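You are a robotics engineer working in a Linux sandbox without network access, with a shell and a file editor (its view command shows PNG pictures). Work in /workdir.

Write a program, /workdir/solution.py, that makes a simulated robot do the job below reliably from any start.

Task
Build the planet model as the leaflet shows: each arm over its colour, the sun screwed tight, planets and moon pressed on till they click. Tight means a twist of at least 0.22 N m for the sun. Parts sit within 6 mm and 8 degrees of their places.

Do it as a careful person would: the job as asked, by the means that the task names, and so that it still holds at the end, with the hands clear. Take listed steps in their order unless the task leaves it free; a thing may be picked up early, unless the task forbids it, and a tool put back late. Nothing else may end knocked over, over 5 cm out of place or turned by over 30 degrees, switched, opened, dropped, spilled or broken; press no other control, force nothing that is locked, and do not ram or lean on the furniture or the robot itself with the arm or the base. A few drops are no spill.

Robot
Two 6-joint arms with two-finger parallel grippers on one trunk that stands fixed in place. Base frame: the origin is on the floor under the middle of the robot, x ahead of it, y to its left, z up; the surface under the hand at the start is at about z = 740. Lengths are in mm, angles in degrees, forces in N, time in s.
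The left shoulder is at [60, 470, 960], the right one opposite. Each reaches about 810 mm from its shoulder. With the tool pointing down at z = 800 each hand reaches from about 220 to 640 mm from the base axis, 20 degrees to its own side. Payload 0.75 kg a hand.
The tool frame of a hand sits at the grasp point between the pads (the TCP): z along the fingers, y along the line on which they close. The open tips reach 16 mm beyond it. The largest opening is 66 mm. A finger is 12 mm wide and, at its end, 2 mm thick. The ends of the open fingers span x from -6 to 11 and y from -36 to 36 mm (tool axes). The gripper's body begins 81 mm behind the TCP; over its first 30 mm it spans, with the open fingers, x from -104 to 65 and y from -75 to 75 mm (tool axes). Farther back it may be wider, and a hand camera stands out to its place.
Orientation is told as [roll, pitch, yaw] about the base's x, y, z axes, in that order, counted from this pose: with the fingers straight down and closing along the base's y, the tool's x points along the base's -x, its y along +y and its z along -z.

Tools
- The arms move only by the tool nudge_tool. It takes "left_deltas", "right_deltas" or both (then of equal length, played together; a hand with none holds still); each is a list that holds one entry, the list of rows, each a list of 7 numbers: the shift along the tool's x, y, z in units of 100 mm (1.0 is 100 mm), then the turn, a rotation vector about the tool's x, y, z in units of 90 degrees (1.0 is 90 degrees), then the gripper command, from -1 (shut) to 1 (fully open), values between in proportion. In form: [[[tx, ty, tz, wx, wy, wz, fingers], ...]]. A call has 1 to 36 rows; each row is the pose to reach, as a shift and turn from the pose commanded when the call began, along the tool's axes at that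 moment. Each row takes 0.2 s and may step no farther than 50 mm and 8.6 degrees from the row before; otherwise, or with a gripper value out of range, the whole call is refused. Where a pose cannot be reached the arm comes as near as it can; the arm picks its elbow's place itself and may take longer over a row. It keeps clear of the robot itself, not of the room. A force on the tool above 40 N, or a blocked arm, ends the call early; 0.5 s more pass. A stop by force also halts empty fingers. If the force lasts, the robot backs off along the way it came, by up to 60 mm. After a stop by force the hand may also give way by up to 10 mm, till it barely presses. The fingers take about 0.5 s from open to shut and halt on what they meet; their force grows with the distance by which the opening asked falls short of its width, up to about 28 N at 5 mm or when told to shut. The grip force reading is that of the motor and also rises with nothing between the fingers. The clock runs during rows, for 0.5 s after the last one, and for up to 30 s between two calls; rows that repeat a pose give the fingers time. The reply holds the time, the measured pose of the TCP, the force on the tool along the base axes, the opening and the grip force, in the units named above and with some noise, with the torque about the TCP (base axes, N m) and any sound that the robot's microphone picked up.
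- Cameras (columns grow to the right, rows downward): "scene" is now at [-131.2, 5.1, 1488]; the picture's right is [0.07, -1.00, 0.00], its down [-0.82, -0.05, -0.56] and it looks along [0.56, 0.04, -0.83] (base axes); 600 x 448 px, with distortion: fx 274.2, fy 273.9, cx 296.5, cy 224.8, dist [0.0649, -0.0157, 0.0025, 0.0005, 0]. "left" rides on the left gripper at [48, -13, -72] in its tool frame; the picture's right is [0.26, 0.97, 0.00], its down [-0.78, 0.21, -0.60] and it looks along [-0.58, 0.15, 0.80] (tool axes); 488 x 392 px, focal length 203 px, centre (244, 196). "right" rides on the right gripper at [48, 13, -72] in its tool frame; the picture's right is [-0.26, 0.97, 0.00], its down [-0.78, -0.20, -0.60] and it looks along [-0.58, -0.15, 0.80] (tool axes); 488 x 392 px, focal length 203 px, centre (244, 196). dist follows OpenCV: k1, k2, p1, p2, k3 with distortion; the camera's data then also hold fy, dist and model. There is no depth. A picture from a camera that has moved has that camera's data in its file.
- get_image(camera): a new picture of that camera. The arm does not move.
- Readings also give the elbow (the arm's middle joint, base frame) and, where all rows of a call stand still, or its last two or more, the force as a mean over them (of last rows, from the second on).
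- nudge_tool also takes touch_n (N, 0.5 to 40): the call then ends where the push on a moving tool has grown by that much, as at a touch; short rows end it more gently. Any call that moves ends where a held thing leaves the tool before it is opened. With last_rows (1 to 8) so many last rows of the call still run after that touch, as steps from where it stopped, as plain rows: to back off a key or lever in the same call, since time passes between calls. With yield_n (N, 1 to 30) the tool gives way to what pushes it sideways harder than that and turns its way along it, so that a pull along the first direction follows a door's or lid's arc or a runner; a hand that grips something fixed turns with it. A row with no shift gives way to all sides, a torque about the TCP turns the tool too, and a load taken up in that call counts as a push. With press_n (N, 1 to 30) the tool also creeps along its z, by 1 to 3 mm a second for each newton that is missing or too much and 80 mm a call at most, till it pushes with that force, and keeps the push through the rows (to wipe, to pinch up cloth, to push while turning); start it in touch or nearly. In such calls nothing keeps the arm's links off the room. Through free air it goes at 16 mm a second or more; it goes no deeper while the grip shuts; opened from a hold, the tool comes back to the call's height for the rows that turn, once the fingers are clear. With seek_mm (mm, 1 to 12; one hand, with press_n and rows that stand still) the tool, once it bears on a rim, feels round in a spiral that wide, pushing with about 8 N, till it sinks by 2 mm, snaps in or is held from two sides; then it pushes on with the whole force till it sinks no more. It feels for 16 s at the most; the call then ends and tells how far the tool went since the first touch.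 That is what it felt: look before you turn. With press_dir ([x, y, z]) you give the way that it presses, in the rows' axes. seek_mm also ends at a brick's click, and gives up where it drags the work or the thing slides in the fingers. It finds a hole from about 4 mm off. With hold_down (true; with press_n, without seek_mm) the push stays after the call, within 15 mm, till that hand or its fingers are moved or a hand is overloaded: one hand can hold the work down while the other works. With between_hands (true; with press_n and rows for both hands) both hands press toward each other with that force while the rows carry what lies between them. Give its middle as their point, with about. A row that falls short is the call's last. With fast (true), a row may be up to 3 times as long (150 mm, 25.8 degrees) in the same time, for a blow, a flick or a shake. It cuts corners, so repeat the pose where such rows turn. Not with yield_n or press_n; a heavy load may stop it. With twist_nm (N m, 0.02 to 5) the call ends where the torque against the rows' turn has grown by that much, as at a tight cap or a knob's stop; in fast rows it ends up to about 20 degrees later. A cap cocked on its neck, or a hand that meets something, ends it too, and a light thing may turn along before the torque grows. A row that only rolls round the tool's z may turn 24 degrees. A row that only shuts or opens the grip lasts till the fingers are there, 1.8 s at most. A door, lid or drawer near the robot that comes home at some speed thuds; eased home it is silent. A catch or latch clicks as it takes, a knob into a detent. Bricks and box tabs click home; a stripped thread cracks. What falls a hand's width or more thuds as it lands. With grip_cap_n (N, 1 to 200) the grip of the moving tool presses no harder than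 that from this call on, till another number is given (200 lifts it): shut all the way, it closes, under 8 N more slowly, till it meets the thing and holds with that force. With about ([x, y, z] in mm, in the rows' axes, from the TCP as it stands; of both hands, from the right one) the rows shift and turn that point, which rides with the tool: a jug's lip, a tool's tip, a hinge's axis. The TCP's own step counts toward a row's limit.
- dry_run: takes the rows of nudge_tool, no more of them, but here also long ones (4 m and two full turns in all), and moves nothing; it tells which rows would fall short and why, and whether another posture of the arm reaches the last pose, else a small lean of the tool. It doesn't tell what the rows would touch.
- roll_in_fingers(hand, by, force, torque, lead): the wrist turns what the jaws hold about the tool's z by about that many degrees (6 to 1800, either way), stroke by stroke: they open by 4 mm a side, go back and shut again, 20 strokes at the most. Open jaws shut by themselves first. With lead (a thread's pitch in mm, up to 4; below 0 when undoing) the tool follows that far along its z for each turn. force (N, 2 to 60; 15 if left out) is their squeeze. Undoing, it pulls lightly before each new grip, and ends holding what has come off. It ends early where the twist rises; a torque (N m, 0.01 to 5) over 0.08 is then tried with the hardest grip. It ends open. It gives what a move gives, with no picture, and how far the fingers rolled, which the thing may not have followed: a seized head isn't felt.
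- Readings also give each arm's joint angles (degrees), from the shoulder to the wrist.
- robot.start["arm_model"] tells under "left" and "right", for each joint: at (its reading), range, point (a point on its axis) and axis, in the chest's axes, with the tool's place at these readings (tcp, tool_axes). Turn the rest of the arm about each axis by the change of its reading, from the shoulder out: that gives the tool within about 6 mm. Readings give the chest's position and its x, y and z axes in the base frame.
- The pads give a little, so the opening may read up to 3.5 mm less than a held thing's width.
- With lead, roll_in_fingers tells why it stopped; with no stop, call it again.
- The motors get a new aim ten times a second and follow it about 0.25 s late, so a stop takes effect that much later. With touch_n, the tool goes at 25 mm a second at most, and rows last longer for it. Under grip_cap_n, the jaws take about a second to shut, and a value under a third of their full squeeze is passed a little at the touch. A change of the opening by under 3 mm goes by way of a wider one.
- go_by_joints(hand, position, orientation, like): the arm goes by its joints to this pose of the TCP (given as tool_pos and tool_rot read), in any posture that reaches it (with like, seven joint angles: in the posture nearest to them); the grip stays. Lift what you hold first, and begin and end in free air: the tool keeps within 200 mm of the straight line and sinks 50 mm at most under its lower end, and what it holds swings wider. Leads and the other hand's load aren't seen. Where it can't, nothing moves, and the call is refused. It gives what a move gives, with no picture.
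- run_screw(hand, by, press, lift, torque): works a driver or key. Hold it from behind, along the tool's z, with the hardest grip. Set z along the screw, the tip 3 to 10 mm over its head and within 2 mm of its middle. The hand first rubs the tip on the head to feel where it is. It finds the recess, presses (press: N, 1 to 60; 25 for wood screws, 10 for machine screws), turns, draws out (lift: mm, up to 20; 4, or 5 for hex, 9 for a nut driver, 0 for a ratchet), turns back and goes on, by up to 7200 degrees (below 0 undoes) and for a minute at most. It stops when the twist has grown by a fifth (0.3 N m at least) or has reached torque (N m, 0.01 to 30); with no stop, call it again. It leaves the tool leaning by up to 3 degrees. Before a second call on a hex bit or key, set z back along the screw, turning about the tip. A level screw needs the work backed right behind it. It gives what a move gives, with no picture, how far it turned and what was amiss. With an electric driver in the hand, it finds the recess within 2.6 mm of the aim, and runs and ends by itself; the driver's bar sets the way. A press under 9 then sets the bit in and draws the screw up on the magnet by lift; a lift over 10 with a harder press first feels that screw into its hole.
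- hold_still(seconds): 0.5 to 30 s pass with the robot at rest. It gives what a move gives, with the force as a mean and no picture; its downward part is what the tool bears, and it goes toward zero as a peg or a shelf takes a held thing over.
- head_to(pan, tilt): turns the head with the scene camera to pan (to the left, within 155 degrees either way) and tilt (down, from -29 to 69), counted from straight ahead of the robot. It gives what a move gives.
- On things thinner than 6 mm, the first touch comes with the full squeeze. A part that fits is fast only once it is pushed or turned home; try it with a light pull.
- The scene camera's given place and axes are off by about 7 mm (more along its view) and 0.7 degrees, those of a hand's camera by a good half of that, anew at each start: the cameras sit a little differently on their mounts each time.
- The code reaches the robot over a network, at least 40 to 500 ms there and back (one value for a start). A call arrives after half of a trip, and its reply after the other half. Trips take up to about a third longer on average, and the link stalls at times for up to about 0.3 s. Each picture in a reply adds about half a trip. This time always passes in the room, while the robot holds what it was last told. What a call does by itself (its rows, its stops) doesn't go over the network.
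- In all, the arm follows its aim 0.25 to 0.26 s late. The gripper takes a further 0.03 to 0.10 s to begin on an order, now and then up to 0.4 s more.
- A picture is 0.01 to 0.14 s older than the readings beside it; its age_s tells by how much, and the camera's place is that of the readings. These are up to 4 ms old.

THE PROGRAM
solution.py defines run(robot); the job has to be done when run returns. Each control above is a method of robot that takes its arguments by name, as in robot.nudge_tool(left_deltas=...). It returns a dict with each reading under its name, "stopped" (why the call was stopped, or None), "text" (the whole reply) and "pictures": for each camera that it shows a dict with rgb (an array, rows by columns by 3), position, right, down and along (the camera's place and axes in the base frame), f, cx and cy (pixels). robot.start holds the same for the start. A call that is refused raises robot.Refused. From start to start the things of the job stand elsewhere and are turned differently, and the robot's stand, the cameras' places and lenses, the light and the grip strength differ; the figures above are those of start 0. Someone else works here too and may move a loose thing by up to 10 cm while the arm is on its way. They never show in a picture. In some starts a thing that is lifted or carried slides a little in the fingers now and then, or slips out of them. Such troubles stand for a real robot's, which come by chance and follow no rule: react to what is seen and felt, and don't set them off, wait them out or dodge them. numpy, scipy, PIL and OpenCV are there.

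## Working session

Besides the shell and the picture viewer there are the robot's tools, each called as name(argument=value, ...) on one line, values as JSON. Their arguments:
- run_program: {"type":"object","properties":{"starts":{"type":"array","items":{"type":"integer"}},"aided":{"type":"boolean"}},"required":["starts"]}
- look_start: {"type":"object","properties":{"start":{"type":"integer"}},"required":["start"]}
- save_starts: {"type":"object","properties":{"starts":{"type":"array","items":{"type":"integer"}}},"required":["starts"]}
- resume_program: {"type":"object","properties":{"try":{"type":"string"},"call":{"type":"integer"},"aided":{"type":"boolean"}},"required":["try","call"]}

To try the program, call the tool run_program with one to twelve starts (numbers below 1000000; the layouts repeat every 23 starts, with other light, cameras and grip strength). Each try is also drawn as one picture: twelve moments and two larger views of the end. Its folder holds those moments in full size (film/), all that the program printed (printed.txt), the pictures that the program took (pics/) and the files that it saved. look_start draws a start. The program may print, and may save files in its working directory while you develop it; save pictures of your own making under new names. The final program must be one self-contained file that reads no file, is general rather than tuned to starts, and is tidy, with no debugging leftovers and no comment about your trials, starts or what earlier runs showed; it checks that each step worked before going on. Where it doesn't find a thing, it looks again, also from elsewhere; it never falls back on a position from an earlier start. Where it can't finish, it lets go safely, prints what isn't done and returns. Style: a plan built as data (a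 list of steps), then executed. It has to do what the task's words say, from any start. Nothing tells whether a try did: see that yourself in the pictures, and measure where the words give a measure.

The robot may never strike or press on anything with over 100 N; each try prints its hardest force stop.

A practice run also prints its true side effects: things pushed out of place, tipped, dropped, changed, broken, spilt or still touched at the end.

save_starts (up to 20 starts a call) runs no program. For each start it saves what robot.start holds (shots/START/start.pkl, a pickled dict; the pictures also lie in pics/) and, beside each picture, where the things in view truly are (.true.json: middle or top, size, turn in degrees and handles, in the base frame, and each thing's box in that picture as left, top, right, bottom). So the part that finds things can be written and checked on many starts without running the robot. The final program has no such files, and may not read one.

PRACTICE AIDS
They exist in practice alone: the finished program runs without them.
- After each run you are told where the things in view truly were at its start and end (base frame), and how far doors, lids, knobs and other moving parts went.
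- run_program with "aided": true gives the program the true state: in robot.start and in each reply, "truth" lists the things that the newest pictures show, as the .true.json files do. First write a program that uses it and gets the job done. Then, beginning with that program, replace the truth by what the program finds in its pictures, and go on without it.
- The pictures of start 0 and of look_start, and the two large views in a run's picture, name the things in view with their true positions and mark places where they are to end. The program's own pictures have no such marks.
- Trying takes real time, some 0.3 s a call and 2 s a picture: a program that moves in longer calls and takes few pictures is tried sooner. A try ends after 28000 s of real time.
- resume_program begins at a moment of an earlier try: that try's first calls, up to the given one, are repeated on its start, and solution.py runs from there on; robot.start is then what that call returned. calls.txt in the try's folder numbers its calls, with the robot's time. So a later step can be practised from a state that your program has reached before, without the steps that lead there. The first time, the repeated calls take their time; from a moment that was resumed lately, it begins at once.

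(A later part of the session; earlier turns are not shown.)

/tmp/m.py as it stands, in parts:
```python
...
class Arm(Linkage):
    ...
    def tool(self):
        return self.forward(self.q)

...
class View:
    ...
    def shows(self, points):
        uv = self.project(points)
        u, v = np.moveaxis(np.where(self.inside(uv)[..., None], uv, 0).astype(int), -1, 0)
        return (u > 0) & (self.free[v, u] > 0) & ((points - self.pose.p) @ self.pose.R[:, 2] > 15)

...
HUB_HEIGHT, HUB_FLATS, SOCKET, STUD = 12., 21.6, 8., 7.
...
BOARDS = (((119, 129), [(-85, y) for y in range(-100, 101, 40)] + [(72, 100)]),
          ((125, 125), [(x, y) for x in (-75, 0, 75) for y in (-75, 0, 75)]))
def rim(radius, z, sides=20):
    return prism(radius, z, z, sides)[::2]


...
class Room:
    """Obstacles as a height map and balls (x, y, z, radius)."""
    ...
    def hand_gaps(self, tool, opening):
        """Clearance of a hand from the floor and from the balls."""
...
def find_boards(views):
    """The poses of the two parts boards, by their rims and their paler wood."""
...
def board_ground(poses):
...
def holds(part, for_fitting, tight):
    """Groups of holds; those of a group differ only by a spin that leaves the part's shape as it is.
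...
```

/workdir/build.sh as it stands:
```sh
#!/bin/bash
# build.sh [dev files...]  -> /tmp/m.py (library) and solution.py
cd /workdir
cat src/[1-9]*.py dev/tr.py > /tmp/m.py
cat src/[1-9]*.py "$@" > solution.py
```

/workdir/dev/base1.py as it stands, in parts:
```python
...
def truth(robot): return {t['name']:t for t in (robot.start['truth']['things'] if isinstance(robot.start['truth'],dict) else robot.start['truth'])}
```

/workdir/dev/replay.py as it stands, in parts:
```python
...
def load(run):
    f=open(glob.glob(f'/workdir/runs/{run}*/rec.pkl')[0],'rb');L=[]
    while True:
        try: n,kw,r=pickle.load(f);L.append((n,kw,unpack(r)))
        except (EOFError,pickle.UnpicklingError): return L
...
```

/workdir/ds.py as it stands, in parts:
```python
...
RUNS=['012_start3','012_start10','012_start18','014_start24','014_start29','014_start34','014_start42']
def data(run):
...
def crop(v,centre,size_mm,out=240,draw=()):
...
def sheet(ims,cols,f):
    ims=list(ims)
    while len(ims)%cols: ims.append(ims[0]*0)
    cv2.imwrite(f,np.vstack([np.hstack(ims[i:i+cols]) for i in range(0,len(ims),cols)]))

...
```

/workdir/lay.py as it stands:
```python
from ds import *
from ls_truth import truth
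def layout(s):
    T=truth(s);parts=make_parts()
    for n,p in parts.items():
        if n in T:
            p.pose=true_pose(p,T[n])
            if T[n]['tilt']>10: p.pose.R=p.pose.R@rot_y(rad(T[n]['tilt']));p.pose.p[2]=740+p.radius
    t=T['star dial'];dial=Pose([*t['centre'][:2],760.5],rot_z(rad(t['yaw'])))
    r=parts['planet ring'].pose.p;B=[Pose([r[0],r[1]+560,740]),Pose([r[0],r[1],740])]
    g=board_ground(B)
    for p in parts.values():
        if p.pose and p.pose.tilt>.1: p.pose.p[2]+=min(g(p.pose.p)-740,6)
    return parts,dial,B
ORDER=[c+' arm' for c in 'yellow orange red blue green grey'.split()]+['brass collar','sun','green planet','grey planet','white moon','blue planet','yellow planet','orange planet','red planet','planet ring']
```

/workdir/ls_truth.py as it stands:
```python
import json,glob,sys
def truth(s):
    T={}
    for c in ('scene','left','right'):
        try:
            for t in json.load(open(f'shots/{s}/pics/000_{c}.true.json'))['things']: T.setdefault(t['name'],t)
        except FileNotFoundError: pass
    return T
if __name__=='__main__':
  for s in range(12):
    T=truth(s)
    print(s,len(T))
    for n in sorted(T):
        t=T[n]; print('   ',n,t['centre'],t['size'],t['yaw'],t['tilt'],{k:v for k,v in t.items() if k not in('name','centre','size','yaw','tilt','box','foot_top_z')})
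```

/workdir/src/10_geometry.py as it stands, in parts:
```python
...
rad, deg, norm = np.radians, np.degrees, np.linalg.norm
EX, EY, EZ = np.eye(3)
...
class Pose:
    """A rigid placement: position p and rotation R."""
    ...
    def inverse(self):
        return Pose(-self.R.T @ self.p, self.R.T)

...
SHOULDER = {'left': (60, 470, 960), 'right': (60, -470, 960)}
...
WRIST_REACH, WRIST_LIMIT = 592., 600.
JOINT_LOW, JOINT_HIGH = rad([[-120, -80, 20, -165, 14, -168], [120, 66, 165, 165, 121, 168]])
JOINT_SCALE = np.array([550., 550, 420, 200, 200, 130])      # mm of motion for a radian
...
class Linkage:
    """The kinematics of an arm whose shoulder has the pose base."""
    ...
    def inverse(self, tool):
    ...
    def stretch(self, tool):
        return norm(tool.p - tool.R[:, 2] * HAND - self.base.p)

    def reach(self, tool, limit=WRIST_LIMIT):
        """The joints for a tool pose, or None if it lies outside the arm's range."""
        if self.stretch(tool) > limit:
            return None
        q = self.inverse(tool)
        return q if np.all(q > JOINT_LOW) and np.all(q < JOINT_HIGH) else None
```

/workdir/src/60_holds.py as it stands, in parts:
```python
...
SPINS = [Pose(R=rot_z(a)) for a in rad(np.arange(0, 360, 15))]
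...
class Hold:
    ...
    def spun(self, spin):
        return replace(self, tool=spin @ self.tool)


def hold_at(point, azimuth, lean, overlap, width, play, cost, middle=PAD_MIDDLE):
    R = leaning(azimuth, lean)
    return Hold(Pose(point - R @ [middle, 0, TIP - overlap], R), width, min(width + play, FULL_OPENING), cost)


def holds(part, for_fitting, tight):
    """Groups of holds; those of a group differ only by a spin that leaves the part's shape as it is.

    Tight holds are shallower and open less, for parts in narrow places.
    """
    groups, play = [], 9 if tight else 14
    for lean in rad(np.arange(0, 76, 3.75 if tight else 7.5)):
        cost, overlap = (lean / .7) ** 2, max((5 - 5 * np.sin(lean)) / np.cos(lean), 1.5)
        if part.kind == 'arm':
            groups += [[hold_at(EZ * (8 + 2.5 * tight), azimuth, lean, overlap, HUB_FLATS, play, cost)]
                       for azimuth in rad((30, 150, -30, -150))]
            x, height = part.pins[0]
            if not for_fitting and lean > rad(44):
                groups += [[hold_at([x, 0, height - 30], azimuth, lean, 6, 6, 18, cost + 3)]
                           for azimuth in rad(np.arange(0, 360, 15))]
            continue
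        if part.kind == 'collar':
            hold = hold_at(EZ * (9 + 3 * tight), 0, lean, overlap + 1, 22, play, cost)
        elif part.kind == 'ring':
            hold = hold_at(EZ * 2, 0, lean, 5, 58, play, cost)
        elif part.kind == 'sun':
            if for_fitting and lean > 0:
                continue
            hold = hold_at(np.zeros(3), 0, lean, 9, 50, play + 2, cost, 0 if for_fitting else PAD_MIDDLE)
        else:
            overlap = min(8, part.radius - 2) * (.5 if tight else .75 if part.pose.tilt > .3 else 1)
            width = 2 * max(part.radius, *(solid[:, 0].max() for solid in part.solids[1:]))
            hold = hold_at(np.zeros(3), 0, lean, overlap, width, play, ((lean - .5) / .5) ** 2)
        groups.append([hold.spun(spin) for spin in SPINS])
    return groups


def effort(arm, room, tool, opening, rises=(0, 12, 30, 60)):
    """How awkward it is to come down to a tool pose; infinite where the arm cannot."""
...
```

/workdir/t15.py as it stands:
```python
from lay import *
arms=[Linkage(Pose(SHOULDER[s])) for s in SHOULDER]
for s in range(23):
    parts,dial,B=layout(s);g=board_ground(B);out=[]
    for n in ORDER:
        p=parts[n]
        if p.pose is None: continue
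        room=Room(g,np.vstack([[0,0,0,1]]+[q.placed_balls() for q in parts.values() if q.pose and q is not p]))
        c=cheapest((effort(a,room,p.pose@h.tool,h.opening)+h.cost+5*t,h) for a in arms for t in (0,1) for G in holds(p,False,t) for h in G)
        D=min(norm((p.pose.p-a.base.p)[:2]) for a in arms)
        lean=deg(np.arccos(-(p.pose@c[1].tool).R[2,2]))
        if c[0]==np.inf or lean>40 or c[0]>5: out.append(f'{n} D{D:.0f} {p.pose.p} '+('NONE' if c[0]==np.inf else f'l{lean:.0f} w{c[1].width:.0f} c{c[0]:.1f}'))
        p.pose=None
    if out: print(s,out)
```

```bash
cd /workdir && cat > t16.py <<'E'
from lay import *
arms=[Linkage(Pose(SHOULDER[s])) for s in SHOULDER]
parts,dial,B=layout(1);g=board_ground(B);p=parts['green arm'];a=arms[0];room=Room(g,np.array([[0,0,0,1.]]))
for G in holds(p,False,0):
    t=p.pose@G[0].tool
    if a.stretch(t)<604: print(round(deg(np.arccos(-t.R[2,2]))),round(a.stretch(t)),deg(a.inverse(t)).round(),np.round(room.hand_gaps(t,24)[0],1),[a.reach(t+EZ*r) is not None for r in(0,12,30,60)])
print(JOINT_LOW,pickle.load(open('shots/0/start.pkl','rb'))['arm_model']['left'])
E
python3 t16.py | cut -c1-1500
```

```text
52 594 [-16.  73.  34. -27.  24.  33.] 27.4 [False, False, False, True]
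52 592 [-20.  72.  36.  13.  20. -16.] 27.4 [False, False, False, True]
52 603 [-24.  78.  23.  36.  34. -47.] 27.4 [False, False, False, False]
60 601 [-11.  79.  27. -58.  34.  71.] 15.4 [False, False, False, False]
60 582 [-15.  70.  44. -61.  14.  67.] 15.4 [False, False, False, True]
60 579 [-20.  69.  46.  46.   7. -48.] 16.5 [False, False, False, False]
60 591 [-24.  74.  37.  62.  25. -73.] 18.4 [False, False, False, True]
68 594 [-10.  77.  34. -82.  31.  95.] 0.8 [False, False, False, False]
68 574 [ -15.   70.   49. -115.   14.  121.] 0.8 [False, False, False, False]
68 570 [ -20.   69.   51.  144.    9. -147.] 3.8 [False, False, False, False]
68 584 [ -25.   73.   42.   92.   24. -103.] 3.8 [False, False, False, True]
75 592 [ -10.   79.   36. -101.   34.  113.] -11.8 [False, False, False, False]
75 570 [ -15.   72.   51. -141.   22.  146.] -13.4 [False, False, False, True]
75 567 [ -20.   71.   53.  162.   20. -165.] -10.4 [False, False, False, True]
75 581 [ -25.   75.   44.  115.   28. -125.] -10.4 [False, False, False, False]
[-2.09 -1.4   0.35 -2.88  0.24 -2.93] {'at': [50.69, 10.65, 0.0, 84.68, -0.04, 85.51, 50.61], 'range': [[-175.0, 175.0], [-104.0, 70.0], [0.0, 0.0], [2.0, 178.0], [-175.0, 175.0], [-105.0, 126.0], [-175.0, 175.0]], 'point': [[60.0, 470.0, -48.0], [60.0, 470.0, 0.0], [60.0, 470.0, 0.0], [132.2, 381.8, 283.8], [258.3, 227.8, 265.3], [321.4, 150.7, 256.0], [320.5, 151.9, 151.3]], 'axis': [[0.0, 0.0, -1.0], [0.7737, 0.6335, 0.0], [0.0, 0.0, 0.0], [0.7737, 0.6335, 0.0], [-0.6308, 0.7704, 0.0928], [0.7738, 0.6334, 0.0007], [0.0087, -0.0117, 0.9999]], 'slides': [False, False, False, False, False, False, False], 'tcp': [319.8, 153.1, 56.3], 'tool_axes': [[-1.0, 0.0006, 0.0079], [0.0007, 0.9999, 0.0117], [-0.0079, 0.0117, -0.9999]]}
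```

```bash
cd /workdir && python3 - <<'E'
s=open('src/10_geometry.py').read()
s=s.replace("[120, 66, 165, 165, 121, 168]","[120, 68.5, 165, 165, 121, 168]")
open('src/10_geometry.py','w').write(s)
s=open('src/60_holds.py').read()
a=s.index("            groups += [[hold_at(EZ * (8");b=s.index("        if part.kind == 'collar'")
s=s[:a]+'''            azimuths = (30, 150, -30, -150) + (90, -90) * (tight and not for_fitting)
            groups += [[hold_at(EZ * (8 + 3 * tight), azimuth, lean, overlap, HUB_FLATS, play, cost)]
                       for azimuth in rad(azimuths)]
            continue
'''+s[b:]
s=s.replace('''        groups.append([hold.spun(spin) for spin in SPINS])
''','''        groups.append([hold.spun(spin) for spin in SPINS])
        if tight and not for_fitting and part.pose.tilt > .3:
            level = [other.spun(Pose(R=part.pose.R.T)) for other in groups[-1]]
            groups += [[other] for other in level if abs(other.tool.R[2, 1]) < .75]
''')
open('src/60_holds.py','w').write(s)
E
./build.sh; time python3 t15.py
```

```text
1 ['green arm D734 [773.47 297.5  740.  ] l56 w22 c12.2', 'orange planet D732 [ 716. -146.  768.] l52 w40 c2.4']
3 ['grey planet D521 [ 575.  -392.   747.5] l15 w15 c5.7', 'orange planet D745 [642.   5. 760.] NONE']
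5 ['red arm D384 [443.47 453.76 740.  ] l0 w22 c5.5', 'grey planet D373 [ 392.  -300.   747.5] l4 w15 c6.3']
6 ['blue arm D423 [385.38 199.8  740.  ] l0 w22 c5.3']
11 ['white moon D717 [ 676. -104.  754.] l45 w13 c1.2']
15 ['grey arm D439 [472.91 322.29 746.  ] l0 w22 c5.4']
16 ['blue planet D633 [ 663.  -277.   750.5] NONE']
17 ['grey arm D341 [387.21 372.49 740.  ] l0 w22 c5.4', 'orange planet D727 [648.  42. 768.] l45 w40 c1.2']
19 ['brass collar D715 [662.  84. 740.] l45 w22 c2.3']
22 ['grey arm D647 [615.86 139.22 746.  ] l19 w22 c5.5']
real	0m56.235s
user	0m56.180s
sys	0m0.056s
```

```bash
cd /workdir && cat > t16.py <<'E'
from lay import *
arms=[Linkage(Pose(SHOULDER[s])) for s in SHOULDER]
for s,n in ((3,'orange planet'),(16,'blue planet')):
  parts,dial,B=layout(s);g=board_ground(B);p=parts[n];room=Room(g,np.array([[0,0,0,1.]]));print(B[1].p,dial.p,p.pose.p,p.pose.R[:,2],truth(s)[n]);k=0
  for a in arms:
   for G in holds(p,False,1):
    for h in G:
     t=p.pose@h.tool
     if a.stretch(t)<(590 if s==3 else 600) and len(G)==1 and room.hand_gaps(t,h.opening)[0]>-3 and k<14: k+=1;print(round(deg(np.arccos(-t.R[2,2]))),round(a.stretch(t)),deg(a.inverse(t)).round(),np.round(room.hand_gaps(t,h.opening)[0],1),[a.reach(t+EZ*r) is not None for r in(0,12,30,60)])
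E
python3 t16.py | cut -c1-400
```

```text
[ 520. -250.  740.] [450.   23.  760.5] [642.   5. 760.] [ 0.42 -0.76  0.48] {'name': 'orange planet', 'centre': [642.0, 5.0, 758.0], 'size': [40.0, 40.0, 48.0], 'yaw': -61.0, 'tilt': 61, 'foot_top_z': [723.0, 793.0], 'box': [326, 149, 338, 159]}
52 584 [-37.  70.  42. -23.  17.  28.] 13.6 [False, True, True, True]
52 585 [-41.  70.  42.  29.  18. -35.] 13.6 [False, False, True, True]
56 577 [-37.  69.  47. -41.  11.  45.] 13.6 [False, False, False, True]
56 578 [-41.  69.  46.  47.  13. -53.] 13.6 [False, False, True, True]
60 586 [-32.  73.  41. -70.  26.  83.] 10.4 [False, False, False, True]
60 572 [-37.  69.  50. -79.   7.  83.] 10.4 [False, False, False, False]
60 573 [-41.  69.  49.  79.  10. -84.] 10.4 [False, False, False, False]
60 590 [-46.  74.  38.  68.  29. -82.] 10.4 [False, False, False, True]
64 582 [-32.  73.  43. -84.  25.  97.] 3.0 [False, False, False, True]
64 567 [ -36.   69.   53. -122.    9.  127.] 3.0 [False, False, False, False]
64 568 [ -42.   69.   52.  112.   11. -118.] 3.0 [False, False, False, False]
64 586 [-46.  74.  41.  81.  28. -95.] 3.0 [False, False, False, True]
64 588 [ 33.  75.  40.  80.  25. -92.] 3.0 [False, False, False, True]
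[ 527. -196.  740.] [562.   82.  760.5] [ 663.  -277.   750.5] [0.34 0.93 0.14] {'name': 'blue planet', 'centre': [663.0, -277.0, 750.0], 'size': [21.0, 21.0, 29.0], 'yaw': 70.0, 'tilt': 82, 'foot_top_z': [733.0, 767.0]}
49 485 [  14.   50.   85.  103.   12. -114.] 4.1 [False, False, False, False]
52 478 [  13.   51.   87.  124.   16. -136.] 3.8 [True, True, True, False]
56 472 [  13.   51.   89.  137.   21. -148.] -0.9 [True, True, True, True]
```

```bash
cd /workdir && cat > t17.py <<'E'
from ds import *
C=[]
for run in RUNS[3:]:
    scene,V,d,T,arms,sh=data(run);B=find_boards(V[:34])
    for b,((x,y),pegs) in zip(B,BOARDS):
        for k,pt in enumerate([(sx*x,sy*y) for sx in(-1,1) for sy in(-1,1)]+pegs):
            c=b([*pt,6])
            for v in V:
                if v.shows(c+rim(14,0,8)).all():
                    D=norm(c-v.pose.p);el=deg(np.arcsin((v.pose.p[2]-c[2])/D))
                    if el<45: C.append((k<4,D,el,v,c))
ims=[]
for kind in(True,False):
    for _,D,el,v,c in sorted([c for c in C if c[0]==kind],key=lambda c:c[1]+c[2]*2)[:5]:
        im=crop(v,c,40,300);cv2.putText(im,f'{D:.0f} el{el:.0f}',(2,14),0,.5,(255,255,255));ims.append(im)
sheet(ims,5,'v/a.png')
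E
python3 t17.py
```

```text
(no output)
```

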